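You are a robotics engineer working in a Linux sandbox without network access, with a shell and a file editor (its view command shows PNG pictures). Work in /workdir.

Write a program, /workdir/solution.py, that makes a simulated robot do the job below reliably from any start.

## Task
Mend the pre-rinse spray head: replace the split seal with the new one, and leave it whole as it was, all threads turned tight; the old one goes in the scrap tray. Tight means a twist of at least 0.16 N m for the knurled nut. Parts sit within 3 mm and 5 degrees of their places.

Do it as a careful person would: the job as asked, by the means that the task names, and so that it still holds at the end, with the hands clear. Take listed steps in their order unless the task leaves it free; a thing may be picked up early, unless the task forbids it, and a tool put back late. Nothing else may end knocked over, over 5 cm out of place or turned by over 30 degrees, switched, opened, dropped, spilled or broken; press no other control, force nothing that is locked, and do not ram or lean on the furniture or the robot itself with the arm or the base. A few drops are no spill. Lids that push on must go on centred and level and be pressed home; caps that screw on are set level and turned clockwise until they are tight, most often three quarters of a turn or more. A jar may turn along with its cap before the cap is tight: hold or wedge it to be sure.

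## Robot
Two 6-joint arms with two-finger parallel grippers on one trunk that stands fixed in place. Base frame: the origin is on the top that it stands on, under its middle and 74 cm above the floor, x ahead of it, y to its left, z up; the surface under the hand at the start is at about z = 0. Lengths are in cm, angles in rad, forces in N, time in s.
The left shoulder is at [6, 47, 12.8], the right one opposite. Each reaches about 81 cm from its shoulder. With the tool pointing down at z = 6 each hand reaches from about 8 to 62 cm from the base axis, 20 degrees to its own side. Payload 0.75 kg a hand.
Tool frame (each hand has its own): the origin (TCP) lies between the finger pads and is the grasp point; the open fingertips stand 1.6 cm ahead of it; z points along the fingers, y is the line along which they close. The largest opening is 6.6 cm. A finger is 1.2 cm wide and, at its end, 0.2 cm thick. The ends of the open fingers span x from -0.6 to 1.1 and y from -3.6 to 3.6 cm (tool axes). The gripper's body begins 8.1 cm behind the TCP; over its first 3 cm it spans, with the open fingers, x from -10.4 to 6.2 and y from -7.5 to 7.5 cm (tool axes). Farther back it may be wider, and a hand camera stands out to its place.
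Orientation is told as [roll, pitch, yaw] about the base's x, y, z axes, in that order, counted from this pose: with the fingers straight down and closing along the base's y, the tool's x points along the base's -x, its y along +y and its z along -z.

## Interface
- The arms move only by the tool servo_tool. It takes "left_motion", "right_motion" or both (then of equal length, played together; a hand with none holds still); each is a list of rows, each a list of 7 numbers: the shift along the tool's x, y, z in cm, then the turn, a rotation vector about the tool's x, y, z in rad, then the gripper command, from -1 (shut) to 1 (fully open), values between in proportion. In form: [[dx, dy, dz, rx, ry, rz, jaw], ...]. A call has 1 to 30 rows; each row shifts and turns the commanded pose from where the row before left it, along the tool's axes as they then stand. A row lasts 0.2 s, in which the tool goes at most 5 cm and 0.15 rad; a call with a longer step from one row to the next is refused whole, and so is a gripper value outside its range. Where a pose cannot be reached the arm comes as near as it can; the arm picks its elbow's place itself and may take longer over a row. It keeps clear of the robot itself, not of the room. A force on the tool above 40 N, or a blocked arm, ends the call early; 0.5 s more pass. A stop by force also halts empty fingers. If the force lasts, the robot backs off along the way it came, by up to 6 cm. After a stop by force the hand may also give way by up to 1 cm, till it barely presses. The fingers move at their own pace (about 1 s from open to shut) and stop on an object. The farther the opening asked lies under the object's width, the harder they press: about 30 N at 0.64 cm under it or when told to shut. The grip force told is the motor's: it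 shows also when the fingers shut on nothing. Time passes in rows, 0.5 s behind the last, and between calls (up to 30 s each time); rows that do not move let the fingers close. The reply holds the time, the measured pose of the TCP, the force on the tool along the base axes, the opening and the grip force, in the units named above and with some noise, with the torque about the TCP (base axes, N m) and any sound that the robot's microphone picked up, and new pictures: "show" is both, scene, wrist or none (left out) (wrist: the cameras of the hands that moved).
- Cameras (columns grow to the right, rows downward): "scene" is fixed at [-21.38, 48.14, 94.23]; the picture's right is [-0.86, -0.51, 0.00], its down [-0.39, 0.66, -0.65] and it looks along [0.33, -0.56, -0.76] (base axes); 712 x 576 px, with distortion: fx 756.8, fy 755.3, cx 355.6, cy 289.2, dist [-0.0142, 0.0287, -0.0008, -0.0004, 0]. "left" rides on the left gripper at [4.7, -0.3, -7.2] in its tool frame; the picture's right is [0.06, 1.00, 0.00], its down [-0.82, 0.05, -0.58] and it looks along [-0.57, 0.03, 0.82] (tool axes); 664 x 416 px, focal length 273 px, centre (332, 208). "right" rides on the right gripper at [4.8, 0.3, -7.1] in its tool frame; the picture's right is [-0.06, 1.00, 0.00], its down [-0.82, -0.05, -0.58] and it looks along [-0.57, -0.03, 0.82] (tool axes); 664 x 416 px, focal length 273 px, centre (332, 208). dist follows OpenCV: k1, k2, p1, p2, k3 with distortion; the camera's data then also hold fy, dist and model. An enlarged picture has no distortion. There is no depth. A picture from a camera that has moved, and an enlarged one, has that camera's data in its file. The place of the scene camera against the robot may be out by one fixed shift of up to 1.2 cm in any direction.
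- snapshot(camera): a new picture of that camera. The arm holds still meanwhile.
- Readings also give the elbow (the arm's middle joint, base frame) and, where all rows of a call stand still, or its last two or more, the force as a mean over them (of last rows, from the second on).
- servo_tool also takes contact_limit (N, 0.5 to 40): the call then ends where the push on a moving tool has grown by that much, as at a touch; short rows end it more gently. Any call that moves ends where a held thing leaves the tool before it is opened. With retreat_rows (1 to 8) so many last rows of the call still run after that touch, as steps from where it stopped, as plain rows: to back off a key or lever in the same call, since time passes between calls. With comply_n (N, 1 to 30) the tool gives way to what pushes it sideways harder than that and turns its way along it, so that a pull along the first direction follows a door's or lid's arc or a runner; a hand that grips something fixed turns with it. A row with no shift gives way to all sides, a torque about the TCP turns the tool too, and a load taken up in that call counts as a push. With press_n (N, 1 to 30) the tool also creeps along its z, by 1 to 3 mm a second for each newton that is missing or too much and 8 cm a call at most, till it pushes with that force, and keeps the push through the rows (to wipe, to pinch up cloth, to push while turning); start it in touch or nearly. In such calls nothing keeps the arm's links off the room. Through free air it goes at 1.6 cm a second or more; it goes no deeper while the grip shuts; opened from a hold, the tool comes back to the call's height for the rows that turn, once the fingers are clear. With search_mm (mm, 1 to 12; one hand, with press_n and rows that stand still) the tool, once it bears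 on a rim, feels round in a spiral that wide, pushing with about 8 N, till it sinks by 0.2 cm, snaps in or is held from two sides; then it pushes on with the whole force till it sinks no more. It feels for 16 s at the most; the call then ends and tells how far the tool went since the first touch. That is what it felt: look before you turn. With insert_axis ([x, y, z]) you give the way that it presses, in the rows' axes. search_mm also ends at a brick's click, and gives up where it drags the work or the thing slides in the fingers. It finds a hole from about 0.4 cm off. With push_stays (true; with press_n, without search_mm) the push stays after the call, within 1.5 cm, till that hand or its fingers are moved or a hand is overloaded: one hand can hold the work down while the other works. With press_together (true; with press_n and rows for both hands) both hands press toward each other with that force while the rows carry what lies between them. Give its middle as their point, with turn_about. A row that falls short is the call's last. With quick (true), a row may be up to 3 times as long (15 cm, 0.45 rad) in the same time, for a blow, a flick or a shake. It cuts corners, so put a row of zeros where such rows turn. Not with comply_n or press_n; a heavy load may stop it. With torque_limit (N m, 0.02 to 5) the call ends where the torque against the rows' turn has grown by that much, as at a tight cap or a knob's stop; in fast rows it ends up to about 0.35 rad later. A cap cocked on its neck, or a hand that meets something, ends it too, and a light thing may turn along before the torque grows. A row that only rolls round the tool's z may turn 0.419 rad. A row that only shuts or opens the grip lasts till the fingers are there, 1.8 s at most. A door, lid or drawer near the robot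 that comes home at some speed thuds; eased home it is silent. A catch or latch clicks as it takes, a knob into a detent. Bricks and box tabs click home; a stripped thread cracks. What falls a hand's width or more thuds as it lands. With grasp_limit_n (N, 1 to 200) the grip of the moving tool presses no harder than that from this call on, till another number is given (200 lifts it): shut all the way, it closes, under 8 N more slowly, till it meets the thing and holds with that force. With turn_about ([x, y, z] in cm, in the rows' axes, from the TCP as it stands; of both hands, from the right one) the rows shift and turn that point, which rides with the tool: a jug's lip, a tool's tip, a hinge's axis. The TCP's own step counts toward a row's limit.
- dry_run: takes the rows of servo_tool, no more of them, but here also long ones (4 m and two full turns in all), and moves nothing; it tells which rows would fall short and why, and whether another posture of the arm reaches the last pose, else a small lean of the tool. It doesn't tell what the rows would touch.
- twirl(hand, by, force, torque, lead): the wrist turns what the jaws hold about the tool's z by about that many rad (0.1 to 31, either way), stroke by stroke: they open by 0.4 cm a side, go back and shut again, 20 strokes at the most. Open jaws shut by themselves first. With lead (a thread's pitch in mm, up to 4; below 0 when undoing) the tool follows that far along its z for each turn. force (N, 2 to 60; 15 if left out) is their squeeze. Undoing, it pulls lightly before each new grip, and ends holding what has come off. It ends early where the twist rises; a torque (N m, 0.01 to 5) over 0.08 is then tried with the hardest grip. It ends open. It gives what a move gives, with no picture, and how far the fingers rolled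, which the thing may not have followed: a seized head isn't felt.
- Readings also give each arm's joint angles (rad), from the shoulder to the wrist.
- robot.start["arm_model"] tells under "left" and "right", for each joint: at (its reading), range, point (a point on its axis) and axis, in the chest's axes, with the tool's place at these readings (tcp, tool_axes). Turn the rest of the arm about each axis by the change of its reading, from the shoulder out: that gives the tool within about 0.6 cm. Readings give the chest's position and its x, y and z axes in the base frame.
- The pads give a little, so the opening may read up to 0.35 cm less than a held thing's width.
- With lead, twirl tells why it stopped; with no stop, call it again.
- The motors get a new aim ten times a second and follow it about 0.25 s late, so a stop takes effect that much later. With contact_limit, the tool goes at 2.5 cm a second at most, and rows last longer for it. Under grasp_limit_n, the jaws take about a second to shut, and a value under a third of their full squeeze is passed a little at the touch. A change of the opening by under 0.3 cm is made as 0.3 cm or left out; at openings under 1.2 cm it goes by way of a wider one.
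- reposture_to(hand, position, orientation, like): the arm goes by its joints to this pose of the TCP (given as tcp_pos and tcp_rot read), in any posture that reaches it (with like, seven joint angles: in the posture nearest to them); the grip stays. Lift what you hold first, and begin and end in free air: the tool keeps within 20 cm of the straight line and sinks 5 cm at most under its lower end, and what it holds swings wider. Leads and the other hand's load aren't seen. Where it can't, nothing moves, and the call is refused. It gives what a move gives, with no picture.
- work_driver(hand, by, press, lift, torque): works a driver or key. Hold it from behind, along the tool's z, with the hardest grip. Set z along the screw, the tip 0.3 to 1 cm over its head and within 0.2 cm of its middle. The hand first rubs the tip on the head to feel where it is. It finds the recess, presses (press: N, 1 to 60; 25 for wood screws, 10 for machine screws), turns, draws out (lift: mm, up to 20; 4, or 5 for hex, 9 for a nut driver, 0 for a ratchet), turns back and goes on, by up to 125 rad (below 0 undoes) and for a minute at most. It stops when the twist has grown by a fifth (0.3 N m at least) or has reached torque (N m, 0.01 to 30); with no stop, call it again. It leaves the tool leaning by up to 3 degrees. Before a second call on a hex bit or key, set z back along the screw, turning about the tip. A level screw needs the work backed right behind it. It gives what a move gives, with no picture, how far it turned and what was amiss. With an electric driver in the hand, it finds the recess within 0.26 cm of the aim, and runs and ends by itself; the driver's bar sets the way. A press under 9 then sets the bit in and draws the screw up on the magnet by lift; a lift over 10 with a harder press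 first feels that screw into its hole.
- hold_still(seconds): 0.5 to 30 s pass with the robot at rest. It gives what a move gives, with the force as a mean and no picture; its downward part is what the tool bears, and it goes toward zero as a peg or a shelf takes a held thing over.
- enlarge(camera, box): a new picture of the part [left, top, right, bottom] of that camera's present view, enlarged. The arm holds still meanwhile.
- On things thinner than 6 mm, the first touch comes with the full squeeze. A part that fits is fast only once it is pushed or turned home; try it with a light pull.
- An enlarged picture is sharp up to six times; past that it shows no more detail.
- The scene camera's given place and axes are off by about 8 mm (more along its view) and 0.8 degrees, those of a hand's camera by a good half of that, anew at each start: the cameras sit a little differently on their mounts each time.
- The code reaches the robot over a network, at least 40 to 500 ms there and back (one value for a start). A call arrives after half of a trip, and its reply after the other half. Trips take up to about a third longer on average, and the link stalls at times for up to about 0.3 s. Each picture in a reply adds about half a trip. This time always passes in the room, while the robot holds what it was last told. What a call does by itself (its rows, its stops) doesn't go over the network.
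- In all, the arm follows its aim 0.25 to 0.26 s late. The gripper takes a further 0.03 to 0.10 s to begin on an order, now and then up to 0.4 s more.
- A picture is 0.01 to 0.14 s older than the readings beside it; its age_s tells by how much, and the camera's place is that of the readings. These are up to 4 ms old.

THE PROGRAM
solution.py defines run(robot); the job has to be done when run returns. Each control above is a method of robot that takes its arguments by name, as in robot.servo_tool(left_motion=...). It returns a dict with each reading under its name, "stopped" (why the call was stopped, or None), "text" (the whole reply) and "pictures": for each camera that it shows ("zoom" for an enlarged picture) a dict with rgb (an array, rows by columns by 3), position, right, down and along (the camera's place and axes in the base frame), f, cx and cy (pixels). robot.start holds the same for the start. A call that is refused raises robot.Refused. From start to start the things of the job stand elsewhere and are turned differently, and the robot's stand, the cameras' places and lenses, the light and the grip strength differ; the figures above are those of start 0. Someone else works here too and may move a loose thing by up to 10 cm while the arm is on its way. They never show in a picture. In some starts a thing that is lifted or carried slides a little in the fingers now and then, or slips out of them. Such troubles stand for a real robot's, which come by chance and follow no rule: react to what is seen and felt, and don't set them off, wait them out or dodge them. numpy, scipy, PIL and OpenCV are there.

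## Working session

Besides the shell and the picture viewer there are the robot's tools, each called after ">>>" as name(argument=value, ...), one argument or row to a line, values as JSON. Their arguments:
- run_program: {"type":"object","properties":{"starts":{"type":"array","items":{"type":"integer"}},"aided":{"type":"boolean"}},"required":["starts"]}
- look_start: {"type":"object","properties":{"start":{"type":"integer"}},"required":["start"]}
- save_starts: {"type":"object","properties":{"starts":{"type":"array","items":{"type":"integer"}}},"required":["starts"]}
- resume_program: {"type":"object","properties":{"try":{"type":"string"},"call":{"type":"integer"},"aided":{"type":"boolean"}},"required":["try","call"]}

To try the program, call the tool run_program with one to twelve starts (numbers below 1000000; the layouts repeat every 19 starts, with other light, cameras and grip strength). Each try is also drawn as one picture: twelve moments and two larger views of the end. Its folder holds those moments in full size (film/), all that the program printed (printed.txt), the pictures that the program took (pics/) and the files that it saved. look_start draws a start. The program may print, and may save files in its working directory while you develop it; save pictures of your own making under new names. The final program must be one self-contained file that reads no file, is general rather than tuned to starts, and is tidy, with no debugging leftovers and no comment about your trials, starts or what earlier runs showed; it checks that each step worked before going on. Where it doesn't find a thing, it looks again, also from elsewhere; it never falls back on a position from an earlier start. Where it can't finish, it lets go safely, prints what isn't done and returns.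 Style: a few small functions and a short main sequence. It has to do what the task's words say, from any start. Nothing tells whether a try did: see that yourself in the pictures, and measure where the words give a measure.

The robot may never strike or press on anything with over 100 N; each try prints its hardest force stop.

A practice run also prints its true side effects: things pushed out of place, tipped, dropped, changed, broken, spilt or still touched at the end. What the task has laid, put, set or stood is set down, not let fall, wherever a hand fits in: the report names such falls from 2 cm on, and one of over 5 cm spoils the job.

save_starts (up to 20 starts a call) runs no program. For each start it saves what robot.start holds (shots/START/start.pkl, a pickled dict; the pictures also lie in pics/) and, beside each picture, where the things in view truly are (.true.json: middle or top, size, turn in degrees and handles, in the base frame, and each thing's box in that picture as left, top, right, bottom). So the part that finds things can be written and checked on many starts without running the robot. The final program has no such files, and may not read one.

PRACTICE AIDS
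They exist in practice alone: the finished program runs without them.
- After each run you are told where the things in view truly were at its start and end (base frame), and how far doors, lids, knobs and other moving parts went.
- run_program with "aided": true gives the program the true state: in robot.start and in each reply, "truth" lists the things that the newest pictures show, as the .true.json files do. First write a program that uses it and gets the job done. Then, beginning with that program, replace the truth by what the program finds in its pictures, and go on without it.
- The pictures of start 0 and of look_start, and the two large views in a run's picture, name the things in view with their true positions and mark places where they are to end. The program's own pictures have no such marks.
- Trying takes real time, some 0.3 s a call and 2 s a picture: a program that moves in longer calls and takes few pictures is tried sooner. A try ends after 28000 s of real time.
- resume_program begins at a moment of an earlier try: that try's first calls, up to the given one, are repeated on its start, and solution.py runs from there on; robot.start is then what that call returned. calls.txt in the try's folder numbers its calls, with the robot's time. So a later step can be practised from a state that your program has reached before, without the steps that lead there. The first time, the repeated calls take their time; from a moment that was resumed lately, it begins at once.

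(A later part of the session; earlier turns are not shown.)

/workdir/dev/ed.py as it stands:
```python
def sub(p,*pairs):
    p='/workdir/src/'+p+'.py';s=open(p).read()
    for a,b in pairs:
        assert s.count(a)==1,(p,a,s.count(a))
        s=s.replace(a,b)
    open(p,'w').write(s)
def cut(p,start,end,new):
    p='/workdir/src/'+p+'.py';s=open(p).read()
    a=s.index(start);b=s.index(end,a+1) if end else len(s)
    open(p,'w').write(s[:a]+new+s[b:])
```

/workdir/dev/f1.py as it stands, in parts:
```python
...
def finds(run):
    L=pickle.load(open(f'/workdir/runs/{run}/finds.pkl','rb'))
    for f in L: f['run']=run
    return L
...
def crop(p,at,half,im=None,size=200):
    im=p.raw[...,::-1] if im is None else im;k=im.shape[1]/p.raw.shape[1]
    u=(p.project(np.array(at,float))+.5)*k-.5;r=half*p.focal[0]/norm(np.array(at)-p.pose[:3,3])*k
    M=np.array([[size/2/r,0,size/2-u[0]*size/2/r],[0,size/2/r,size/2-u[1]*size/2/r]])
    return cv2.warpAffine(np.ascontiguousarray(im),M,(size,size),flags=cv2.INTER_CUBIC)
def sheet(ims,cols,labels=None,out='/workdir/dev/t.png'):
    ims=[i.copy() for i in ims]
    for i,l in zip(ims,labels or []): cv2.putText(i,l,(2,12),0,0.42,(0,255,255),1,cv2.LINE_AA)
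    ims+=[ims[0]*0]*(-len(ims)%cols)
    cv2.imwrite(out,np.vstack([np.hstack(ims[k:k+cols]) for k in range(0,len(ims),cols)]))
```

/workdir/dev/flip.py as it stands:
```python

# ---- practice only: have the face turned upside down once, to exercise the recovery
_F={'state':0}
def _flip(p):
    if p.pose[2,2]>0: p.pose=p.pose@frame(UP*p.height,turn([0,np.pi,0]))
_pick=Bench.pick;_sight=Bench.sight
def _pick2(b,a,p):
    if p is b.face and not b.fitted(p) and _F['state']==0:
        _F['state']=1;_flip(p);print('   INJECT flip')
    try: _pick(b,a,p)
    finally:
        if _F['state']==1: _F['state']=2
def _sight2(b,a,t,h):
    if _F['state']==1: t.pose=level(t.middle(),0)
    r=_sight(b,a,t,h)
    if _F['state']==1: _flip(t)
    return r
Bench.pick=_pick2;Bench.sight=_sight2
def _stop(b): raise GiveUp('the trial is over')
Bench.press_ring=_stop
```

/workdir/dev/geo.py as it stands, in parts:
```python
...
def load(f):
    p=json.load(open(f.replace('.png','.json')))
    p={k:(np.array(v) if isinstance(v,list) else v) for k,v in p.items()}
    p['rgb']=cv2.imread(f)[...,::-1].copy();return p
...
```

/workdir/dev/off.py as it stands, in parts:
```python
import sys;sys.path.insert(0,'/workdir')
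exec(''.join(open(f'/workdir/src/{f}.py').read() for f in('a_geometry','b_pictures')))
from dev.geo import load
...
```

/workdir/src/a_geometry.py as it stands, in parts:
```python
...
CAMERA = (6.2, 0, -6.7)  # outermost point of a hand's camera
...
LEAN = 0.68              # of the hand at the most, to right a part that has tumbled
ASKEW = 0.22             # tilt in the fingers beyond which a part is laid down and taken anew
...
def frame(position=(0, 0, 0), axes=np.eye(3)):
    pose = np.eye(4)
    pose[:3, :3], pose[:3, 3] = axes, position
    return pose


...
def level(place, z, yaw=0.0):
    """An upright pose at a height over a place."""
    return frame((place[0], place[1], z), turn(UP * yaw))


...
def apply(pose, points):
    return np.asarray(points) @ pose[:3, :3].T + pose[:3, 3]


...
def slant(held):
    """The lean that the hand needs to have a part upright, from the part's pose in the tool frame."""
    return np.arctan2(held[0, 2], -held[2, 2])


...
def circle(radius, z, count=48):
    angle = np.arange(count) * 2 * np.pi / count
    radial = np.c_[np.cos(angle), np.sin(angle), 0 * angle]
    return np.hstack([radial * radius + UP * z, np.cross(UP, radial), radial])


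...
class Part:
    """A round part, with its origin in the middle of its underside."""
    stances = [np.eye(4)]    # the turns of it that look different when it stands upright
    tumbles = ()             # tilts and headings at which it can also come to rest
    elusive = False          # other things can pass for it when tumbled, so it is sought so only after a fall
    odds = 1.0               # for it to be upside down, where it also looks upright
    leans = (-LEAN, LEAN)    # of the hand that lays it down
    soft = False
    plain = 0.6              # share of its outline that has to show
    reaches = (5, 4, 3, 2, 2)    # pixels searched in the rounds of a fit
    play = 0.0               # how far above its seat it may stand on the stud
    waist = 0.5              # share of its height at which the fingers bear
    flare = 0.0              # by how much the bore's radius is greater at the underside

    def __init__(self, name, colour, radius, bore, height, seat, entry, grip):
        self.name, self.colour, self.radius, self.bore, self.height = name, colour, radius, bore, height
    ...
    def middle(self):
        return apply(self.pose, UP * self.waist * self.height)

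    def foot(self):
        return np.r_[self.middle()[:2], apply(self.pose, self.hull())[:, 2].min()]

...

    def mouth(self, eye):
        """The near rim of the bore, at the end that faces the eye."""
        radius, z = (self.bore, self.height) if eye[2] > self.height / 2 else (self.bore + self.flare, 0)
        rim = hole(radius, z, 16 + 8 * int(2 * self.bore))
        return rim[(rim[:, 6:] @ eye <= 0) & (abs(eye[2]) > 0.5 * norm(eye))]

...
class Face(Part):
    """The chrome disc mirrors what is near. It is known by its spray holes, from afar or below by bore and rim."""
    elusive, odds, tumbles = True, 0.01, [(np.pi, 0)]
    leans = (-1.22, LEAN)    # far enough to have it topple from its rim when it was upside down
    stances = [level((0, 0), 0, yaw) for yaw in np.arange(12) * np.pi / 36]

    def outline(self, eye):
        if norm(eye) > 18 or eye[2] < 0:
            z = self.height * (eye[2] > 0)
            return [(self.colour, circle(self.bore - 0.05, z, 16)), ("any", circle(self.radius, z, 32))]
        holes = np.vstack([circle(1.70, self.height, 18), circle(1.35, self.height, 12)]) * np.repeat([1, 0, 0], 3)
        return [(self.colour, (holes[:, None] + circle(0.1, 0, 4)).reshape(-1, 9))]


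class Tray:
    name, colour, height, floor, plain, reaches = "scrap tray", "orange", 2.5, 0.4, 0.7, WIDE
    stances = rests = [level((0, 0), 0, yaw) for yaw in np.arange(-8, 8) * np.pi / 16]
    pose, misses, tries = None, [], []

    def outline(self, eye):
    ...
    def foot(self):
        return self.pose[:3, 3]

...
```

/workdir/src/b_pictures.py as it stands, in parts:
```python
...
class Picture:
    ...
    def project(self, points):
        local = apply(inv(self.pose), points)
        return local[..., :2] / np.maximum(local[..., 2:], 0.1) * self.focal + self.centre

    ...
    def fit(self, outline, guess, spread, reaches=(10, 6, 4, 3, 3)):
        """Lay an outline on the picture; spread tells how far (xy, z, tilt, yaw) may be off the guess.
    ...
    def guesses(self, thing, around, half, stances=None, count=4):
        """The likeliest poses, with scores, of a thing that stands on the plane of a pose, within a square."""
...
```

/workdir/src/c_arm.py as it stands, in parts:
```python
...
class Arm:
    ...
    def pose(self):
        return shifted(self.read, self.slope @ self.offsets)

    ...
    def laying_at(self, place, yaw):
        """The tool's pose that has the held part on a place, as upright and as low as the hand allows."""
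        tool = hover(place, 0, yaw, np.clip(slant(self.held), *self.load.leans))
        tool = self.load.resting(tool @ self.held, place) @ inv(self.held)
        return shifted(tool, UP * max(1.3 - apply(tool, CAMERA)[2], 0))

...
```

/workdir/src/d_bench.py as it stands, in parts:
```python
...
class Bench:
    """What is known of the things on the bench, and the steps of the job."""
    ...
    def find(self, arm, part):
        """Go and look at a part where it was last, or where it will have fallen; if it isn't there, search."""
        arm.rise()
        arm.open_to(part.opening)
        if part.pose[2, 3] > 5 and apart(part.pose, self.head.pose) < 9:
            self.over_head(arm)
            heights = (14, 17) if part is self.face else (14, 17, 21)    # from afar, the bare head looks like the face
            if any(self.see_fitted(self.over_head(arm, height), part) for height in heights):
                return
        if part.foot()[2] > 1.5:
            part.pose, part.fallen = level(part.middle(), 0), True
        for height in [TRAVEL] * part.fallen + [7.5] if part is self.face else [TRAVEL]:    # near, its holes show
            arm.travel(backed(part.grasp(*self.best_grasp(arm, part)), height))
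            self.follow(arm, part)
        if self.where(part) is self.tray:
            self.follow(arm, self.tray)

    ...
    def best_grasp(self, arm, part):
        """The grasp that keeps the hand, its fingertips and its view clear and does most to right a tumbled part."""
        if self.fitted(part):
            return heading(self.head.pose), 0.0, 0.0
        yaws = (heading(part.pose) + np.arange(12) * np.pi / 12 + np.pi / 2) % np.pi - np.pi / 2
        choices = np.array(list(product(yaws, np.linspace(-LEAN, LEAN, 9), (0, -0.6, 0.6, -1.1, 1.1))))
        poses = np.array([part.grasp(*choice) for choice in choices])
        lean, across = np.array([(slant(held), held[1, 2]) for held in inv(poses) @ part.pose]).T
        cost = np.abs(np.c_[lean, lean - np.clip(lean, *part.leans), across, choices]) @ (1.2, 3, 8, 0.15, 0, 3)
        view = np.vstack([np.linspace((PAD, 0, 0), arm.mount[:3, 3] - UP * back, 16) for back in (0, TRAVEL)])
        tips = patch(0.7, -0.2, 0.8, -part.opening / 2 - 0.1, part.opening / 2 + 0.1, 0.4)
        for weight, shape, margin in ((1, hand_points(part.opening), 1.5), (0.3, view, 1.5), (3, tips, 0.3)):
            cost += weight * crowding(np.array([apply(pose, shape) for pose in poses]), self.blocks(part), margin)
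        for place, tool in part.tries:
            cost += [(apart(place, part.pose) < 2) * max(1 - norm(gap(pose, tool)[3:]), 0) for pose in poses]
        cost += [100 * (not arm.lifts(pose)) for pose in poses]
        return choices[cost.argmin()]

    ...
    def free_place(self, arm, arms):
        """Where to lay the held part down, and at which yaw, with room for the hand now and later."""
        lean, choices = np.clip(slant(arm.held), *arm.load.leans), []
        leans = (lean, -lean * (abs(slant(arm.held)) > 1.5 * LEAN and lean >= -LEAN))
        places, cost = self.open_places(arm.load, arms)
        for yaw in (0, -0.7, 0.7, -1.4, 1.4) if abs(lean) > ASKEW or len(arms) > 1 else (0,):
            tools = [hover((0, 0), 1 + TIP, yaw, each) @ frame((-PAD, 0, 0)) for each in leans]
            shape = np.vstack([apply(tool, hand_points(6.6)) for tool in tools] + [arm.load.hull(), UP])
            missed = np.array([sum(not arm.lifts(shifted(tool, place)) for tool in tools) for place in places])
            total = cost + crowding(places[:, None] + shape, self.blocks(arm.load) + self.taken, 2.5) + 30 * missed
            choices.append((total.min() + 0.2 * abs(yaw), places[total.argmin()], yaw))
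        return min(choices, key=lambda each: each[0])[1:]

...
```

>>> run_program(
  starts=[1024,1025,1026,1027,1028,1029,1030,1031,1032,1033],
  aided=true,
)

```text
start 1024: the program ran to its end; ended at 602 s after 494 calls; force stops 0; side effects: none; picture: runs/089_start1024/film.png
truly, at the start (base frame, cm): new seal middle [7.6, -13.5, 0.5], turned 163.0 degrees; spray face middle [12.5, 7.0, 8.4], turned -90.0 degrees; bumper ring middle [12.5, 7.0, 7.7], turned -90.0 degrees; knurled nut middle [12.5, 7.0, 9.9], turned -90.0 degrees; spray scrap top [11.9, 25.7, 0.4], turned -106.0 degrees; tap spares box middle [51.5, -39.0, 5.0], turned -95.0 degrees; leaflet middle [44.4, 13.4, 13.3], turned -104.0 degrees
truly, at the end (base frame, cm): spray face middle [12.5, 7.1, 8.4], turned -60.0 degrees; bumper ring middle [22.3, 25.3, 1.7], turned -89.0 degrees; knurled nut middle [19.7, 17.6, 1.1], turned 138.0 degrees; split seal middle [11.6, 25.8, 0.9], turned -77.0 degrees; spray scrap top [11.9, 25.7, 0.4], turned -106.0 degrees; tap spares box middle [51.5, -39.0, 5.0], turned -95.0 degrees; scrap tray middle [11.9, 25.7, 1.3], turned -106.0 degrees; leaflet middle [44.4, 13.4, 13.3], turned -104.0 degrees
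Stopped, since the trial is over. Not done: fit the bumper ring, fit and tighten

start 1025: the program ran to its end; ended at 888 s after 525 calls; force stops 0; side effects: none; picture: runs/089_start1025/film.png
truly, at the start (base frame, cm): new seal middle [16.0, -20.8, 0.5], turned 78.0 degrees; spray face middle [22.5, -13.0, 8.4], turned -90.0 degrees; bumper ring middle [22.5, -13.0, 7.7], turned -90.0 degrees; knurled nut middle [22.5, -13.0, 9.9], turned -90.0 degrees; spray scrap top [20.6, 10.9, 0.4], turned -56.0 degrees; scrap tray middle [20.6, 10.9, 1.3], turned -56.0 degrees; leaflet middle [62.2, -6.6, 13.3], turned -89.0 degrees
truly, at the end (base frame, cm): spray face middle [22.4, -13.0, 8.4], turned -137.0 degrees; bumper ring middle [27.1, -26.5, 1.7], turned -90.0 degrees; knurled nut middle [21.1, -28.0, 1.1], turned 142.0 degrees; split seal middle [20.5, 11.0, 0.9], turned -105.0 degrees; spray scrap top [20.6, 10.9, 0.4], turned -56.0 degrees; tap spares box middle [61.5, -59.0, 5.0], turned -95.0 degrees
Stopped, since the trial is over. Not done: fit the bumper ring, fit and tighten

start 1026: the program ran to its end; ended at 1554 s after 1066 calls; force stops 0; side effects: none; picture: runs/089_start1026/film.png
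truly, at the start (base frame, cm): new seal middle [6.5, -14.9, 0.5], turned -117.0 degrees; spray face middle [17.5, -8.0, 8.4], turned -90.0 degrees; bumper ring middle [17.5, -8.0, 7.7], turned -90.0 degrees; knurled nut middle [17.5, -8.0, 9.9], turned -90.0 degrees; spray scrap top [15.1, 6.9, 0.4], turned -110.0 degrees; tap spares box middle [56.5, -54.0, 5.0], turned -95.0 degrees; leaflet middle [53.6, -8.1, 13.3], turned -86.0 degrees
truly, at the end (base frame, cm): new seal middle [17.5, -8.0, 7.5], turned -104.0 degrees; spray face middle [6.5, -15.3, 2.4], turned -89.0 degrees; bumper ring middle [13.4, -21.6, 1.7], turned -89.0 degrees; knurled nut middle [20.8, -21.6, 1.1], turned 120.0 degrees; split seal middle [15.1, 6.8, 0.9], turned 7.0 degrees; spray scrap top [15.1, 6.9, 0.4], turned -110.0 degrees; tap spares box middle [56.5, -54.0, 5.0], turned -95.0 degrees
Again, since the spray face wasn't where it was last seen.
Again, since the spray face may be at a place that was ruled out.
Stopped, since the same step went amiss again and again. Not done: fit the spray

start 1027: the program ran to its end; ended at 632 s after 467 calls; force stops 0; side effects: none; picture: runs/089_start1027/film.png
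truly, at the start (base frame, cm): new seal middle [10.2, -14.7, 0.5], turned 115.0 degrees; spray face middle [12.5, 7.0, 8.4], turned -90.0 degrees; bumper ring middle [12.5, 7.0, 7.7], turned -90.0 degrees; knurled nut middle [12.5, 7.0, 9.9], turned -90.0 degrees; spray scrap top [3.6, 24.9, 0.4], turned -74.0 degrees; tap spares box middle [51.5, -39.0, 5.0], turned -95.0 degrees; leaflet middle [45.2, 11.0, 13.3], turned -106.0 degrees; scrap tray middle [3.6, 24.9, 1.3], turned -74.0 degrees
truly, at the end (base frame, cm): new seal middle [12.5, 7.0, 7.5], turned 109.0 degrees; spray face middle [12.5, 7.0, 8.4], turned -77.0 degrees; bumper ring middle [20.9, 29.6, 1.7], turned -89.0 degrees; knurled nut middle [15.6, 17.8, 1.1], turned 130.0 degrees; split seal middle [3.5, 24.9, 0.9], turned -89.0 degrees; spray scrap top [3.6, 24.9, 0.4], turned -74.0 degrees; tap spares box middle [51.5, -39.0, 5.0], turned -95.0 degrees; scrap tray middle [3.6, 24.9, 1.3], turned -74.0 degrees
Again, since the fingers shut to 0.0 cm, not on the spray face.
Stopped, since the trial is over. Not done: fit the bumper ring, fit and tighten

start 1028: the program ran to its end; ended at 844 s after 564 calls; force stops 0; side effects: none; picture: runs/089_start1028/film.png
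truly, at the start (base frame, cm): new seal middle [14.7, -24.7, 0.5], turned 139.0 degrees; spray face middle [12.5, -8.0, 8.4], turned -90.0 degrees; bumper ring middle [12.5, -8.0, 7.7], turned -90.0 degrees; knurled nut middle [12.5, -8.0, 9.9], turned -90.0 degrees; spray scrap top [16.7, 8.6, 0.4], turned -112.0 degrees; tap spares box middle [51.5, -54.0, 5.0], turned -95.0 degrees
truly, at the end (base frame, cm): new seal middle [12.5, -8.0, 7.5], turned 135.0 degrees; spray face middle [12.5, -8.1, 8.4], turned -90.0 degrees; bumper ring middle [21.6, -30.8, 1.7], turned -89.0 degrees; knurled nut middle [19.8, -21.6, 1.1], turned 114.0 degrees; split seal middle [16.6, 8.7, 0.9], turned -102.0 degrees; spray scrap top [16.7, 8.6, 0.4], turned -112.0 degrees; tap spares box middle [51.5, -54.0, 5.0], turned -95.0 degrees
Stopped, since the trial is over. Not done: fit the bumper ring, fit and tighten

start 1029: the program ran to its end; ended at 1488 s after 976 calls; force stops 0; side effects: none; picture: runs/089_start1029/film.png
truly, at the start (base frame, cm): new seal middle [25.4, -6.5, 0.5], turned 41.0 degrees; spray face middle [17.5, -3.0, 8.4], turned -90.0 degrees; bumper ring middle [17.5, -3.0, 7.7], turned -90.0 degrees; knurled nut middle [17.5, -3.0, 9.9], turned -90.0 degrees; spray scrap top [13.7, 11.7, 0.4], turned -74.0 degrees; leaflet middle [46.2, -8.4, 13.3], turned -75.0 degrees; scrap tray middle [13.7, 11.7, 1.3], turned -74.0 degrees
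truly, at the end (base frame, cm): new seal middle [17.5, -3.0, 7.5], turned 112.0 degrees; spray face middle [10.5, -18.2, 2.3], turned -89.0 degrees; bumper ring middle [17.7, -18.0, 1.7], turned -90.0 degrees; knurled nut middle [23.6, -16.6, 1.1], turned 144.0 degrees; split seal middle [13.6, 11.7, 0.9], turned -75.0 degrees; spray scrap top [13.7, 11.7, 0.4], turned -74.0 degrees; tap spares box middle [56.5, -49.0, 5.0], turned -95.0 degrees
Again, since the spray face wasn't where it was last seen.
Stopped, since the same step went amiss again and again. Not done: fit the spray

start 1030: the program ran to its end; ended at 699 s after 588 calls; force stops 0; side effects: none; picture: runs/089_start1030/film.png
truly, at the start (base frame, cm): new seal middle [30.7, -15.0, 0.5], turned 177.0 degrees; spray face middle [22.5, 7.0, 8.4], turned -90.0 degrees; bumper ring middle [22.5, 7.0, 7.7], turned -90.0 degrees; knurled nut middle [22.5, 7.0, 9.9], turned -90.0 degrees; spray scrap top [27.4, 20.9, 0.4], turned -109.0 degrees; leaflet middle [55.2, -4.4, 13.3], turned -99.0 degrees; scrap tray middle [27.4, 20.9, 1.3], turned -109.0 degrees; tap spares box middle [61.5, -39.0, 5.0], turned -95.0 degrees
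truly, at the end (base frame, cm): spray face middle [22.5, 7.0, 8.4], turned -74.0 degrees; bumper ring middle [8.7, 13.7, 1.7], turned -90.0 degrees; knurled nut middle [12.7, 20.1, 1.1], turned 147.0 degrees; split seal middle [27.2, 20.9, 0.9], turned -90.0 degrees; spray scrap top [27.4, 20.9, 0.4], turned -109.0 degrees; scrap tray middle [27.4, 20.9, 1.3], turned -109.0 degrees; tap spares box middle [61.5, -39.0, 5.0], turned -95.0 degrees
Again, since the new seal is no longer under the hand.
Again, since the new seal wasn't where it was last seen.
Stopped, since the trial is over. Not done: fit the bumper ring, fit and tighten

start 1031: the program ran to its end; ended at 1642 s after 1030 calls; force stops 0; side effects: none; picture: runs/089_start1031/film.png
truly, at the start (base frame, cm): new seal middle [11.9, -28.9, 0.5], turned 62.0 degrees; spray face middle [12.5, -8.0, 8.4], turned -90.0 degrees; bumper ring middle [12.5, -8.0, 7.7], turned -90.0 degrees; knurled nut middle [12.5, -8.0, 9.9], turned -90.0 degrees; spray scrap top [15.2, 8.3, 0.4], turned -104.0 degrees; leaflet middle [47.4, -4.0, 13.3], turned -106.0 degrees; tap spares box middle [51.5, -54.0, 5.0], turned -95.0 degrees
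truly, at the end (base frame, cm): new seal middle [12.6, -8.0, 7.5], turned 2.0 degrees; spray face middle [5.3, -23.1, 2.3], turned -84.0 degrees; bumper ring middle [12.8, -21.5, 1.7], turned -90.0 degrees; knurled nut middle [20.2, -21.5, 1.1], turned 133.0 degrees; split seal middle [15.0, 8.4, 0.9], turned -104.0 degrees; spray scrap top [15.2, 8.3, 0.4], turned -104.0 degrees; tap spares box middle [51.5, -54.0, 5.0], turned -95.0 degrees
Again, since the spray face wasn't where it was last seen.
Again, since the spray face may be at a place that was ruled out.
Stopped, since the same step went amiss again and again. Not done: fit the spray

start 1032: the program ran to its end; ended at 1077 s after 753 calls; force stops 1, the hardest at 40 N; side effects: none; picture: runs/089_start1032/film.png
truly, at the start (base frame, cm): new seal middle [5.5, -11.7, 0.5], turned 90.0 degrees; spray face middle [12.5, 2.0, 8.4], turned -90.0 degrees; bumper ring middle [12.5, 2.0, 7.7], turned -90.0 degrees; knurled nut middle [12.5, 2.0, 9.9], turned -90.0 degrees; spray scrap top [6.4, 22.8, 0.4], turned -95.0 degrees; leaflet middle [44.4, -4.4, 13.3], turned -80.0 degrees; scrap tray middle [6.4, 22.8, 1.3], turned -95.0 degrees
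truly, at the end (base frame, cm): new seal middle [12.6, 2.0, 7.5], turned 90.0 degrees; spray face middle [23.6, 12.7, 0.5], turned -16.0 degrees; bumper ring middle [20.5, 24.3, 1.7], turned -92.0 degrees; knurled nut middle [19.7, 15.4, 1.1], turned 147.0 degrees; split seal middle [6.5, 22.8, 0.9], turned -104.0 degrees; spray scrap top [6.4, 22.8, 0.4], turned -95.0 degrees; tap spares box middle [51.5, -44.0, 5.0], turned -95.0 degrees; scrap tray middle [6.4, 22.8, 1.3], turned -95.0 degrees
Again, since the spray face wasn't where it was last seen.
Again, since stopped in row 1 (left hand): the force on the tool passed its limi
Stopped, since the same step went amiss again and again. Not done: fit the spray

start 1033: the program ran to its end; ended at 531 s after 471 calls; force stops 0; side effects: none; picture: runs/089_start1033/film.png
truly, at the start (base frame, cm): new seal middle [10.6, -21.4, 0.5], turned -161.0 degrees; spray face middle [22.5, 2.0, 8.4], turned -90.0 degrees; bumper ring middle [22.5, 2.0, 7.7], turned -90.0 degrees; knurled nut middle [22.5, 2.0, 9.9], turned -90.0 degrees; spray scrap top [14.6, 22.5, 0.4], turned -87.0 degrees; scrap tray middle [14.6, 22.5, 1.3], turned -87.0 degrees; leaflet middle [57.9, -2.9, 13.3], turned -96.0 degrees
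truly, at the end (base frame, cm): spray face middle [22.5, 2.1, 8.4], turned -148.0 degrees; bumper ring middle [30.3, 13.7, 1.7], turned -89.0 degrees; knurled nut middle [24.3, 15.3, 1.1], turned 147.0 degrees; split seal middle [14.7, 22.5, 0.9], turned -76.0 degrees; spray scrap top [14.6, 22.5, 0.4], turned -87.0 degrees; scrap tray middle [14.6, 22.5, 1.3], turned -87.0 degrees; tap spares box middle [61.5, -44.0, 5.0], turned -95.0 degrees
Again, since the spray face is no longer under the hand.
Stopped, since the trial is over. Not done: fit the bumper ring, fit and tighten
```

```bash
cd /workdir && for s in 1024 1026 1029 1031 1032; do echo == $s; sed -n '/INJECT/,$p' runs/089_start$s/log.txt | grep -A5 "  place" | grep -v "find\|pick\|grasp" | cut -c1-135 | head -10; done; sed -n '/INJECT/,$p' runs/089_start1032/log.txt | grep -B12 -A8 STOP | cut -c1-160
```

```text
== 1024
   place [23.8 32.1  0. ] 1.4
   held spray face 0.97 [0.32 0.   1.08] [35.2  0. ] w 4.44 bel [23.51 31.65 14.52]  true [23.4, 33.5, 14.5] tilt 38
   creep False [ 0.2  -0.   -0.18] F [-8.9, -0.3, 1.0]
   sight spray face True 1.0 [23.66 29.79 -0.14] tilt 0.6 -1.0 z 7.7  true [23.6, 31.9, 0.5] tilt 0
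== 1026
   place [  6.4 -15.5   0. ] 0
   held spray face 0.87 [0.23 0.   1.21] [-36.11   0.  ] w 4.59 bel [  6.58 -15.34  14.67]  true [6.0, -15.8, 14.6] tilt 39
   creep False [-0.03  0.01 -0.19] F [4.2, -8.1, 4.4]
   sight spray face True 0.94 [  3.97 -15.5   -0.15] tilt 0.1 5.0 z 16.3  true [3.3, -16.0, 0.5] tilt 180
   sight spray face True 0.83 [  3.85 -15.44  -0.07] tilt 178.4 -0.0 z 7.3  true [3.3, -16.0, 0.5] tilt 180
--
   place [  6.4 -15.5   0. ] 0
   held spray face 0.94 [0.33 0.   1.03] [-29.93   0.  ] w 4.59 bel [  6.62 -15.32  14.93]  true [6.1, -15.7, 14.9] tilt 149
   creep False [ 0.05 -0.01 -0.19] F [5.6, -7.9, 4.1]
   sight spray face False 0 [  6.38 -15.51   0.  ] tilt 0.0 -0.0 z 16.1  true [6.5, -15.3, 2.4] tilt 90
== 1029
   place [  8.6 -17.1   0. ] 0
   held spray face 0.99 [0.28 0.   1.09] [-37.02   0.  ] w 4.45 bel [  8.65 -16.9   14.54]  true [10.0, -16.3, 14.6] tilt 42
   creep False [-0.02 -0.03 -0.16] F [3.5, -6.2, 3.2]
   sight spray face True 0.9 [  6.46 -18.21  -0.16] tilt 0.0 40.0 z 16.2  true [7.7, -17.6, 0.5] tilt 180
   sight spray face True 0.75 [  6.39 -18.22  -0.13] tilt 178.1 0.0 z 7.5  true [7.7, -17.6, 0.5] tilt 180
--
   place [  8.6 -17.1   0. ] 0
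   held spray face 0.83 [0.25 0.   1.07] [-30.33   0.  ] w 4.52 bel [  8.89 -17.04  14.85]  true [10.1, -16.4, 14.9] tilt 149
   creep False [-0.04  0.14 -0.21] F [3.7, -6.8, 3.2]
   sight spray face False 0.34 [  8.56 -16.91   0.  ] tilt 0.0 -0.0 z 16.3  true [10.5, -18.2, 2.3] tilt 90
== 1031
   place [  6.1 -22.1   0. ] 0
   held spray face 1.0 [0.33 0.   1.12] [-37.53   0.  ] w 4.6 bel [  5.93 -22.35  14.13]  true [5.1, -21.9, 14.2] tilt 41
   creep False [ 0.06 -0.   -0.19] F [4.0, -5.1, 4.2]
   sight spray face True 0.85 [  3.38 -22.03  -0.15] tilt 0.1 0.0 z 16.3  true [2.4, -21.6, 0.5] tilt 180
   sight spray face True 0.83 [  3.36 -21.93  -0.07] tilt 178.2 -0.0 z 7.6  true [2.4, -21.6, 0.5] tilt 180
--
   place [  6.1 -22.1   0. ] 0
   held spray face 0.92 [0.29 0.   1.34] [-28.86   0.  ] w 4.49 bel [  6.12 -22.09  14.45]  true [5.2, -21.6, 14.6] tilt 150
   creep False [-0.01  0.04 -0.12] F [3.8, -5.8, 3.1]
   sight spray face False 0.32 [  6.1  -22.06   0.  ] tilt 0.0 -0.0 z 16.2  true [5.3, -23.1, 2.3] tilt 90
== 1032
   place [27.2 13.   0. ] 0
   held spray face 1.0 [0.53 0.   1.16] [-35.32   0.  ] w 4.46 bel [26.97 13.03 14.29]  true [26.1, 12.2, 14.3] tilt 38
   creep False [-0.02 -0.12 -0.13] F [0.2, -3.9, 2.1]
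   sight spray face False 0.38 [27.07 12.96  1.43] tilt 72.0 0.0 z 7.5  true [23.6, 12.7, 0.5] tilt 180
Again, since the spray face wasn't where it was last seen.
   grasp [0.73 0.68 0.  ]
   sight spray face False 0.31 [ 16.03 -39.75  -1.63] tilt 131.3 12.0 z 7.5  true [23.6, 12.7, 0.5] tilt 180
Again, since the spray face wasn't where it was last seen.
  find right spray face [719 1011s]
   grasp [0.72 0.68 0.  ]
   sight spray face False 0.38 [ 13.37 -37.48  -1.81] tilt 132.0 11.0 z 7.6  true [23.6, 12.7, 0.5] tilt 180
Again, since the spray face wasn't where it was last seen.
  find left spray face [736 1048s]
   grasp [-1.52 -0.34  0.  ]
   sight spray face True 0.75 [17.19  0.09 -0.08] tilt 5.8 15.0 z 7.3  true [23.6, 12.7, 0.5] tilt 180
  pick left spray face [741 1056s]
   grasp [-0.52  0.34 -1.1 ]
   STOP
     [745 1065s] left 1 rows [-0.83 -0.29  1.65 -0.02 -0.    0.05] jaw 0.90 -> [16.25, -2.33, 5.65] F [-4.2, 18.0, 1.0] w 6.24 
     [746 1065s] left 1 rows [ 0.3   0.3  -1.42  0.02 -0.02 -0.  ] jaw 0.90 -> [16.24, -2.46, 5.33] F [6.8, -21.1, -0.7] w 6.27 
     [747 1066s] left 1 rows [ 0.29  0.28 -0.57  0.   -0.   -0.  ] jaw 0.90 -> [16.25, -2.37, 5.35] F [7.1, -31.8, -4.0] w 6.17 
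     [748 1067s] left 1 rows [ 0.24  0.2  -0.56  0.   -0.   -0.  ] jaw 0.90 -> [16.25, -2.34, 5.35] F [8.9, -35.8, -10.3] w 6.11 
     [749 1068s] left 1 rows [ 0.22  0.18 -0.57  0.   -0.   -0.  ] jaw 0.90 -> [16.21, -2.36, 5.39] F [-1.5, 6.8, -4.1] w 6.17 stopped in row 1 (left hand): the
Again, since stopped in row 1 (left hand): the force on the tool passed its limit at 40 N (the readings are from after the stop); the commanded pose is now the 
Stopped, since the same step went amiss again and again. Not done: fit the spray face, fit the bumper ring, fit and tighten the nut, check the work.
```

```bash
cd /workdir && sed -n '/INJECT/,$p' runs/089_start1032/log.txt | grep "sight\|Again" | cut -c1-100 | sed -n 3,28p; cat > dev/f20.py <<'E'
from dev.f1 import *
ims=[];labs=[];face.fallen=True;face.pose=np.eye(4);at=(24.5,13.5,1)
L=[f for f in finds('089_start1032') if f['name']=='spray face' and f['args'][2] and f['n']>440]
for f in L:
    try:p=pic(f)
    except KeyError: continue
    q=f['result']
    u=p.project(np.array(at))
    if not(0<u[0]<664 and 0<u[1]<416 and p.free[int(u[1]),int(u[0])]): continue
    G=p.guesses(face,frame((24.5,13.5,0)),3,face.rests);m=max(p.fit(face.outline,g,(0.5,.3,.015,.2),face.reaches)[1] for _,g in G[:3])
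    ims.append(crop(p,at,6,None,260));labs.append(f"{f['n']} {q is not None} z{p.pose[2,3]:.0f} {m:.2f}")
    if len(ims)>=12: break
sheet(ims,6,labs)
E
python3 -m dev.f20
```

```text
   sight spray face False 0.38 [27.07 12.96  1.43] tilt 72.0 0.0 z 7.5  true [23.6, 12.7, 0.5] tilt 
Again, since the spray face wasn't where it was last seen.
   sight spray face False 0.29 [24.7  13.48 -0.11] tilt 0.2 45.0 z 7.4  true [23.6, 12.7, 0.5] tilt 
Again, since the spray face wasn't where it was last seen.
   sight spray face False 0.33 [24.73 13.5  -0.11] tilt 0.2 0.0 z 7.4  true [23.6, 12.7, 0.5] tilt 1
Again, since the spray face wasn't where it was last seen.
   sight spray face False 0.36 [24.7  13.51 -0.11] tilt 0.2 0.0 z 7.6  true [23.6, 12.7, 0.5] tilt 1
Again, since the spray face wasn't where it was last seen.
   sight spray face False 0.29 [ 13.27 -37.77  -2.12] tilt 47.8 16.0 z 7.7  true [23.6, 12.7, 0.5] t
Again, since the spray face wasn't where it was last seen.
   sight spray face True 0.67 [11.89 -4.01 -0.41] tilt 13.2 10.0 z 7.4  true [23.6, 12.7, 0.5] tilt 
   sight spray face True 0.62 [15.99  6.34 -0.06] tilt 171.9 -0.0 z 7.4  true [23.6, 12.7, 0.5] tilt
   sight spray face False 0.54 [15.99  6.34 -0.06] tilt 171.9 -0.0 z 7.5  true [23.6, 12.7, 0.5] til
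Again, since the spray face wasn't where it was last seen.
   sight spray face False 0.42 [16.29 42.01 -1.88] tilt 43.2 -8.0 z 7.3  true [23.6, 12.7, 0.5] tilt
Again, since the spray face wasn't where it was last seen.
   sight spray face False 0.36 [16.17 42.13 -1.98] tilt 43.3 -4.0 z 7.4  true [23.6, 12.7, 0.5] tilt
Again, since the spray face wasn't where it was last seen.
   sight spray face False 0.48 [16.36 42.16 -1.93] tilt 42.8 18.0 z 7.4  true [23.6, 12.7, 0.5] tilt
Again, since the spray face wasn't where it was last seen.
   sight spray face False 0.31 [ 16.03 -39.75  -1.63] tilt 131.3 12.0 z 7.5  true [23.6, 12.7, 0.5] 
Again, since the spray face wasn't where it was last seen.
   sight spray face False 0.38 [ 13.37 -37.48  -1.81] tilt 132.0 11.0 z 7.6  true [23.6, 12.7, 0.5] 
Again, since the spray face wasn't where it was last seen.
   sight spray face True 0.75 [17.19  0.09 -0.08] tilt 5.8 15.0 z 7.3  true [23.6, 12.7, 0.5] tilt 1
Again, since stopped in row 1 (left hand): the force on the tool passed its limit at 40 N (the readi
```

View /workdir/dev/t.png

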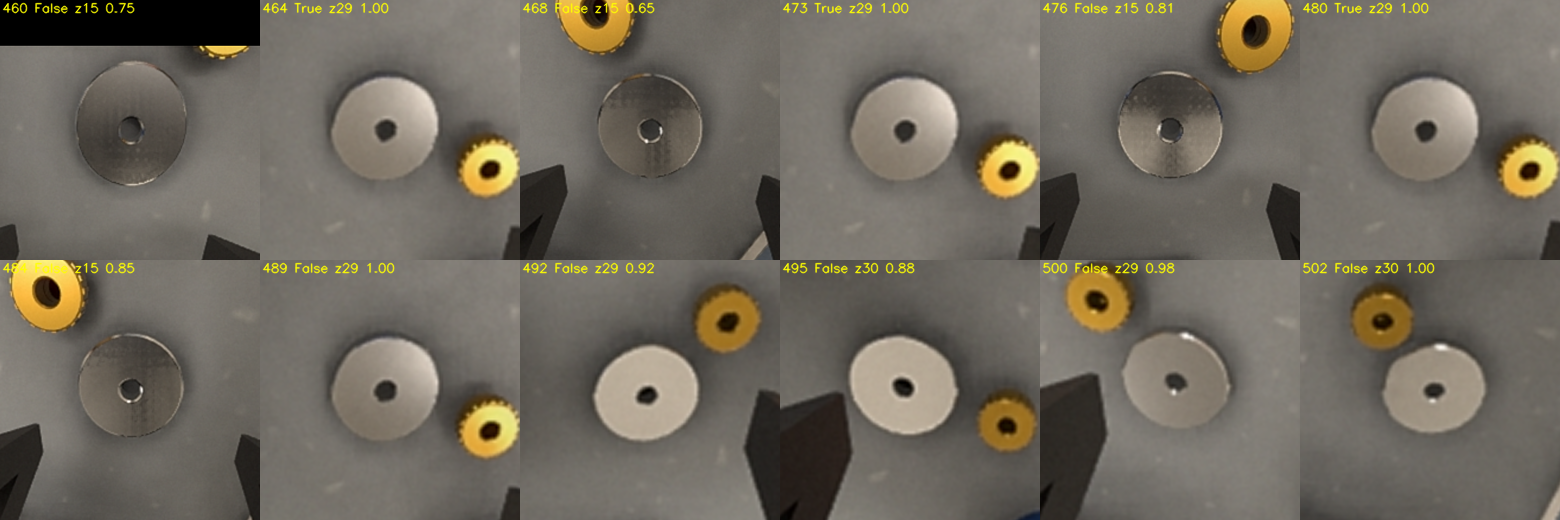

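```bash
cd /workdir && python3 - <<'E'
import sys;sys.path.insert(0,'/workdir/dev')
from ed import *
sub('a_geometry',("""    leans = (-LEAN, LEAN)    # of the hand that lays it down
""",""),
("""    leans = (-1.22, LEAN)    # far enough to have it topple from its rim when it was upside down
""",""),
("""    def mouth(self, eye):
""","""    def lean_for(self, held):
        \"\"\"The lean of the hand that lays it down, from its pose in the tool frame.\"\"\"
        return np.clip(slant(held), -LEAN, LEAN)

    def mouth(self, eye):
"""),
("""        return [(self.colour, (holes[:, None] + circle(0.1, 0, 4)).reshape(-1, 9))]
""","""        return [(self.colour, (holes[:, None] + circle(0.1, 0, 4)).reshape(-1, 9))]

    def lean_for(self, held):
        \"\"\"If upside down, it is turned on its rim till it topples upright or, short of that, laid as it was.\"\"\"
        if -2.53 < slant(held) < -2:
            return -1.22
        return np.clip(np.arctan(np.tan(slant(held))), -LEAN, LEAN)
"""))
sub('c_arm',("np.clip(slant(self.held), *self.load.leans)","self.load.lean_for(self.held)"))
sub('d_bench',("""        lean, across = np.array([(slant(held), held[1, 2]) for held in inv(poses) @ part.pose]).T
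        cost = np.abs(np.c_[lean, lean - np.clip(lean, *part.leans), across, choices]) @ (1.2, 3, 8, 0.15, 0, 3)
""","""        tilts = [(slant(held), slant(held) - part.lean_for(held), held[1, 2]) for held in inv(poses) @ part.pose]
        cost = np.abs(tilts) @ (1.2, 3, 8) + np.abs(choices) @ (0.15, 0, 3)
"""),
("np.clip(slant(arm.held), *arm.load.leans), []","arm.load.lean_for(arm.held), []"),
("""        leans = (lean, -lean * (abs(slant(arm.held)) > 1.5 * LEAN and lean >= -LEAN))
""","""        leans = (lean, -lean * (abs(slant(arm.held)) > 1.5 * LEAN))    # to lay it down, and to take it up again
        if arm.load is self.face:
            leans = (lean, LEAN * (abs(slant(arm.held) - lean) > 2))
"""),
("""        if part.foot()[2] > 1.5:
""","""        if part.foot()[2] > 1.5 or part is self.face and abs(part.pose[2, 2]) < 0.5:
"""),
("if abs(lean) > ASKEW or len(arms) > 1 else (0,)","if np.abs(leans).max() > ASKEW or len(arms) > 1 else (0,)"))
E
cat >> dev/flip.py <<'E'
_lf=Face.lean_for
Face.lean_for=lambda s,h:_lf(s,h)
_ld=Bench.lay_down
def _ld2(b,a,p,arms):
    _ld(b,a,p,arms)
    if p is b.face and _F['state']==2:
        if p.pose[2,2]<-0.5: p.pose=level(p.middle(),0);_F['state']=0
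        else: _F['state']=3
Bench.lay_down=_ld2
E
awk 'length>120' src/[a-d]*.py; dev/mk dev/flip.py
```

```text
1385 solution.py
```

>>> run_program(
  starts=[1024,1026,1029,1031,1032,1034,1035,1036],
  aided=true,
)

```text
start 1024: the program ran to its end; ended at 656 s after 521 calls; force stops 0; side effects: none; picture: runs/090_start1024/film.png
truly, at the start (base frame, cm): new seal middle [7.6, -13.5, 0.5], turned 163.0 degrees; spray face middle [12.5, 7.0, 8.4], turned -90.0 degrees; bumper ring middle [12.5, 7.0, 7.7], turned -90.0 degrees; knurled nut middle [12.5, 7.0, 9.9], turned -90.0 degrees; spray scrap top [11.9, 25.7, 0.4], turned -106.0 degrees; tap spares box middle [51.5, -39.0, 5.0], turned -95.0 degrees; leaflet middle [44.4, 13.4, 13.3], turned -104.0 degrees
truly, at the end (base frame, cm): spray face middle [12.5, 7.0, 8.4], turned -134.0 degrees; bumper ring middle [22.3, 25.4, 1.7], turned -90.0 degrees; knurled nut middle [19.5, 17.9, 1.1], turned 149.0 degrees; split seal middle [11.7, 25.7, 0.9], turned -104.0 degrees; spray scrap top [11.9, 25.7, 0.4], turned -106.0 degrees; tap spares box middle [51.5, -39.0, 5.0], turned -95.0 degrees; scrap tray middle [11.9, 25.7, 1.3], turned -106.0 degrees; leaflet middle [44.4, 13.4, 13.3], turned -104.0 degrees
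Stopped, since the trial is over. Not done: fit the bumper ring, fit and tighten

start 1026: the program ran to its end; ended at 632 s after 533 calls; force stops 0; side effects: none; picture: runs/090_start1026/film.png
truly, at the start (base frame, cm): new seal middle [6.5, -14.9, 0.5], turned -117.0 degrees; spray face middle [17.5, -8.0, 8.4], turned -90.0 degrees; bumper ring middle [17.5, -8.0, 7.7], turned -90.0 degrees; knurled nut middle [17.5, -8.0, 9.9], turned -90.0 degrees; spray scrap top [15.1, 6.9, 0.4], turned -110.0 degrees; tap spares box middle [56.5, -54.0, 5.0], turned -95.0 degrees; leaflet middle [53.6, -8.1, 13.3], turned -86.0 degrees
truly, at the end (base frame, cm): spray face middle [17.5, -8.0, 8.4], turned 44.0 degrees; bumper ring middle [13.5, -21.7, 1.7], turned -89.0 degrees; knurled nut middle [20.8, -21.6, 1.1], turned 149.0 degrees; split seal middle [15.0, 6.7, 0.9], turned -17.0 degrees; spray scrap top [15.1, 6.9, 0.4], turned -110.0 degrees; tap spares box middle [56.5, -54.0, 5.0], turned -95.0 degrees
Stopped, since the trial is over. Not done: fit the bumper ring, fit and tighten

start 1029: the program ran to its end; ended at 653 s after 527 calls; force stops 0; side effects: none; picture: runs/090_start1029/film.png
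truly, at the start (base frame, cm): new seal middle [25.4, -6.5, 0.5], turned 41.0 degrees; spray face middle [17.5, -3.0, 8.4], turned -90.0 degrees; bumper ring middle [17.5, -3.0, 7.7], turned -90.0 degrees; knurled nut middle [17.5, -3.0, 9.9], turned -90.0 degrees; spray scrap top [13.7, 11.7, 0.4], turned -74.0 degrees; leaflet middle [46.2, -8.4, 13.3], turned -75.0 degrees; scrap tray middle [13.7, 11.7, 1.3], turned -74.0 degrees
truly, at the end (base frame, cm): spray face middle [17.5, -3.1, 8.4], turned 14.0 degrees; bumper ring middle [17.7, -17.9, 1.7], turned -91.0 degrees; knurled nut middle [23.6, -16.5, 1.1], turned 146.0 degrees; split seal middle [13.9, 11.6, 0.9], turned -75.0 degrees; spray scrap top [13.7, 11.7, 0.4], turned -74.0 degrees; tap spares box middle [56.5, -49.0, 5.0], turned -95.0 degrees
Stopped, since the trial is over. Not done: fit the bumper ring, fit and tighten

start 1031: the program ran to its end; ended at 639 s after 493 calls; force stops 0; side effects: none; picture: runs/090_start1031/film.png
truly, at the start (base frame, cm): new seal middle [11.9, -28.9, 0.5], turned 62.0 degrees; spray face middle [12.5, -8.0, 8.4], turned -90.0 degrees; bumper ring middle [12.5, -8.0, 7.7], turned -90.0 degrees; knurled nut middle [12.5, -8.0, 9.9], turned -90.0 degrees; spray scrap top [15.2, 8.3, 0.4], turned -104.0 degrees; leaflet middle [47.4, -4.0, 13.3], turned -106.0 degrees; tap spares box middle [51.5, -54.0, 5.0], turned -95.0 degrees
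truly, at the end (base frame, cm): spray face middle [12.5, -8.1, 8.4], turned -95.0 degrees; bumper ring middle [12.7, -21.5, 1.7], turned -90.0 degrees; knurled nut middle [20.2, -21.4, 1.1], turned 135.0 degrees; split seal middle [15.0, 8.4, 0.9], turned -105.0 degrees; spray scrap top [15.2, 8.4, 0.4], turned -104.0 degrees; tap spares box middle [51.5, -54.0, 5.0], turned -95.0 degrees
Again, since the spray face slipped out of the fingers.
Stopped, since the trial is over. Not done: fit the bumper ring, fit and tighten

start 1032: the program ran to its end; ended at 1102 s after 753 calls; force stops 0; side effects: none; picture: runs/090_start1032/film.png
truly, at the start (base frame, cm): new seal middle [5.5, -11.7, 0.5], turned 90.0 degrees; spray face middle [12.5, 2.0, 8.4], turned -90.0 degrees; bumper ring middle [12.5, 2.0, 7.7], turned -90.0 degrees; knurled nut middle [12.5, 2.0, 9.9], turned -90.0 degrees; spray scrap top [6.4, 22.8, 0.4], turned -95.0 degrees; leaflet middle [44.4, -4.4, 13.3], turned -80.0 degrees; scrap tray middle [6.4, 22.8, 1.3], turned -95.0 degrees
truly, at the end (base frame, cm): new seal middle [12.5, 2.0, 7.5], turned 90.0 degrees; spray face middle [27.0, 14.1, 2.3], turned -94.0 degrees; bumper ring middle [20.4, 24.4, 1.7], turned -90.0 degrees; knurled nut middle [20.3, 15.3, 1.1], turned 147.0 degrees; split seal middle [6.5, 22.9, 0.9], turned -91.0 degrees; spray scrap top [6.4, 22.8, 0.4], turned -95.0 degrees; tap spares box middle [51.5, -44.0, 5.0], turned -95.0 degrees; scrap tray middle [6.4, 22.8, 1.3], turned -95.0 degrees
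Again, since the spray face wasn't where it was last seen.
Stopped, since the same step went amiss again and again. Not done: fit the spray

start 1034: the program ran to its end; ended at 553 s after 467 calls; force stops 0; side effects: none; picture: runs/090_start1034/film.png
truly, at the start (base frame, cm): new seal middle [29.5, -17.4, 0.5], turned 41.0 degrees; spray face middle [27.5, -8.0, 8.4], turned -90.0 degrees; bumper ring middle [27.5, -8.0, 7.7], turned -90.0 degrees; knurled nut middle [27.5, -8.0, 9.9], turned -90.0 degrees; spray scrap top [35.7, 22.9, 0.4], turned -97.0 degrees; scrap tray middle [35.7, 22.9, 1.3], turned -97.0 degrees; leaflet middle [66.7, 0.0, 13.3], turned -93.0 degrees
truly, at the end (base frame, cm): spray face middle [27.5, -8.0, 8.4], turned -90.0 degrees; bumper ring middle [24.8, -26.0, 1.7], turned -90.0 degrees; knurled nut middle [20.2, -21.7, 1.1], turned 127.0 degrees; split seal middle [35.6, 22.8, 0.9], turned -90.0 degrees; spray scrap top [35.7, 22.9, 0.4], turned -97.0 degrees; scrap tray middle [35.7, 22.9, 1.3], turned -97.0 degrees
Again, since the spray face is no longer under the hand.
Stopped, since the trial is over. Not done: fit the bumper ring, fit and tighten

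start 1035: the program ran to its end; ended at 748 s after 547 calls; force stops 0; side effects: none; picture: runs/090_start1035/film.png
truly, at the start (base frame, cm): new seal middle [30.3, -14.0, 0.5], turned 179.0 degrees; spray face middle [27.5, -3.0, 8.4], turned -90.0 degrees; bumper ring middle [27.5, -3.0, 7.7], turned -90.0 degrees; knurled nut middle [27.5, -3.0, 9.9], turned -90.0 degrees; spray scrap top [18.2, 11.6, 0.4], turned -53.0 degrees; leaflet middle [58.4, 5.7, 13.3], turned -102.0 degrees; scrap tray middle [18.2, 11.6, 1.3], turned -53.0 degrees
truly, at the end (base frame, cm): new seal middle [27.5, -3.0, 7.5], turned -122.0 degrees; spray face middle [27.5, -3.1, 8.4], turned -85.0 degrees; bumper ring middle [15.6, -10.9, 1.7], turned -85.0 degrees; knurled nut middle [20.0, -16.6, 1.1], turned 124.0 degrees; split seal middle [18.1, 11.5, 0.9], turned -75.0 degrees; spray scrap top [18.2, 11.6, 0.4], turned -53.0 degrees
Stopped, since the trial is over. Not done: fit the bumper ring, fit and tighten

start 1036: the program ran to its end; ended at 784 s after 472 calls; force stops 0; side effects: none; picture: runs/090_start1036/film.png
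truly, at the start (base frame, cm): new seal middle [15.8, -15.7, 0.5], turned -110.0 degrees; spray face middle [22.5, -13.0, 8.4], turned -90.0 degrees; bumper ring middle [22.5, -13.0, 7.7], turned -90.0 degrees; knurled nut middle [22.5, -13.0, 9.9], turned -90.0 degrees; spray scrap top [16.1, 6.0, 0.4], turned -91.0 degrees; leaflet middle [48.2, -1.4, 13.3], turned -72.0 degrees; scrap tray middle [16.1, 6.0, 1.3], turned -91.0 degrees
truly, at the end (base frame, cm): new seal middle [22.5, -13.0, 7.5], turned -106.0 degrees; spray face middle [22.5, -13.0, 8.4], turned -106.0 degrees; bumper ring middle [29.6, -25.2, 1.7], turned -88.0 degrees; knurled nut middle [22.3, -26.4, 1.1], turned 91.0 degrees; split seal middle [16.0, 6.0, 0.9], turned -88.0 degrees; spray scrap top [16.1, 6.0, 0.4], turned -91.0 degrees; tap spares box middle [61.5, -59.0, 5.0], turned -95.0 degrees
Again, since the spray face is no longer under the hand.
Stopped, since the trial is over. Not done: fit the bumper ring, fit and tighten
```

```bash
cd /workdir && for s in 1024 1026 1029 1031 1032 1034 1035 1036; do echo == $s; sed -n '/INJECT/,$p' runs/090_start$s/log.txt | grep -A4 "  place" | grep "held\|sight\|place" | sed 's/.*place/P/; s/.*held spray face [0-9.]* \(.*\) w .*tilt/H \1/; s/.*sight.*tilt/->/' | tr '\n' ' ' | cut -c1-400; echo; done;  sed -n '/INJECT/,$p' runs/090_start1032/log.txt | head -16 | cut -c1-150
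```

```text
== 1024
P [ 4.3 12.6  0. ] 0 H [0.25 0.   1.11] [-34.95   0.  ] 38 P [ 4.3 12.6  0. ] 0 H [0.36 0.   1.17] [-35.11   0.  ] 144 

== 1026
P [  6.4 -15.5   0. ] 0 H [0.26 0.   1.22] [-36.32   0.  ] 40 -> 180 P [  6.4 -15.5   0. ] 0 H [0.37 0.   1.06] [-38.57   0.  ] 139 -> 0 

== 1029
P [  8.6 -17.1   0. ] 0 H [0.29 0.   1.07] [-37.21   0.  ] 42 -> 180 P [  8.6 -17.1   0. ] 0 H [0.36 0.   1.19] [-36.92   0.  ] 139 -> 0 

== 1031

== 1032
P [27.2 13.   0. ] 0 H [0.15 0.   0.99] [-34.91   0.  ] 38 -> 90 

== 1034

== 1035
P [ 15.3 -20.8   0. ] 0 H [0.35 0.   1.15] [-37.63   0.  ] 41 -> 180 P [ 15.3 -20.8   0. ] 0 H [0.3  0.   1.09] [-38.89   0.  ] 139 -> 0 

== 1036
P [ 15.4 -27.9   0. ] 0 H [-0.09  0.01  1.82] [23.65 -0.51] 24 

   INJECT flip
  pick left spray face [389 473s]
   grasp [1.31 0.68 0.  ]
   sight spray face True 1.0 [25.49 11.6  -0.13] tilt 0.1 30.0 z 6.2  true [24.7, 10.7, 0.5] tilt 0
   sight spray face True 1.0 [25.41 11.55 -0.11] tilt 0.1 30.0 z 3.0  true [24.7, 10.7, 0.5] tilt 0
   creep False [ 0.08 -0.16  0.05] F [-4.9, 7.5, 3.4]
   shut 4.46 32.8
  lay_down left spray face [407 496s]
   place [27.2 13.   0. ] 0
   held spray face 1.0 [0.15 0.   0.99] [-34.91   0.  ] w 4.46 bel [27.31 12.92 14.64]  true [26.3, 12.1, 14.6] tilt 38
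   creep False [ 0.04 -0.11 -0.2 ] F [1.1, 9.9, 2.8]
  find left spray face [422 516s]
   sight spray face False 0.54 [27.21 12.83  0.  ] tilt 0.0 -0.0 z 16.0  true [27.0, 14.1, 2.3] tilt 90
Again, since the spray face wasn't where it was last seen.
  find right spray face [485 623s]
   grasp [0.67 0.68 0.  ]
```

```bash
cd /workdir && python3 - <<'E'
import sys;sys.path.insert(0,'/workdir/dev')
from ed import *
sub('a_geometry',("return -1.22","return -1.3"))
sub('c_arm',("max(1.3 - apply(tool, CAMERA)[2], 0)","max(0.9 - apply(tool, CAMERA)[2], 0)"))
E
dev/mk dev/flip.py
```

```text
1385 solution.py
```

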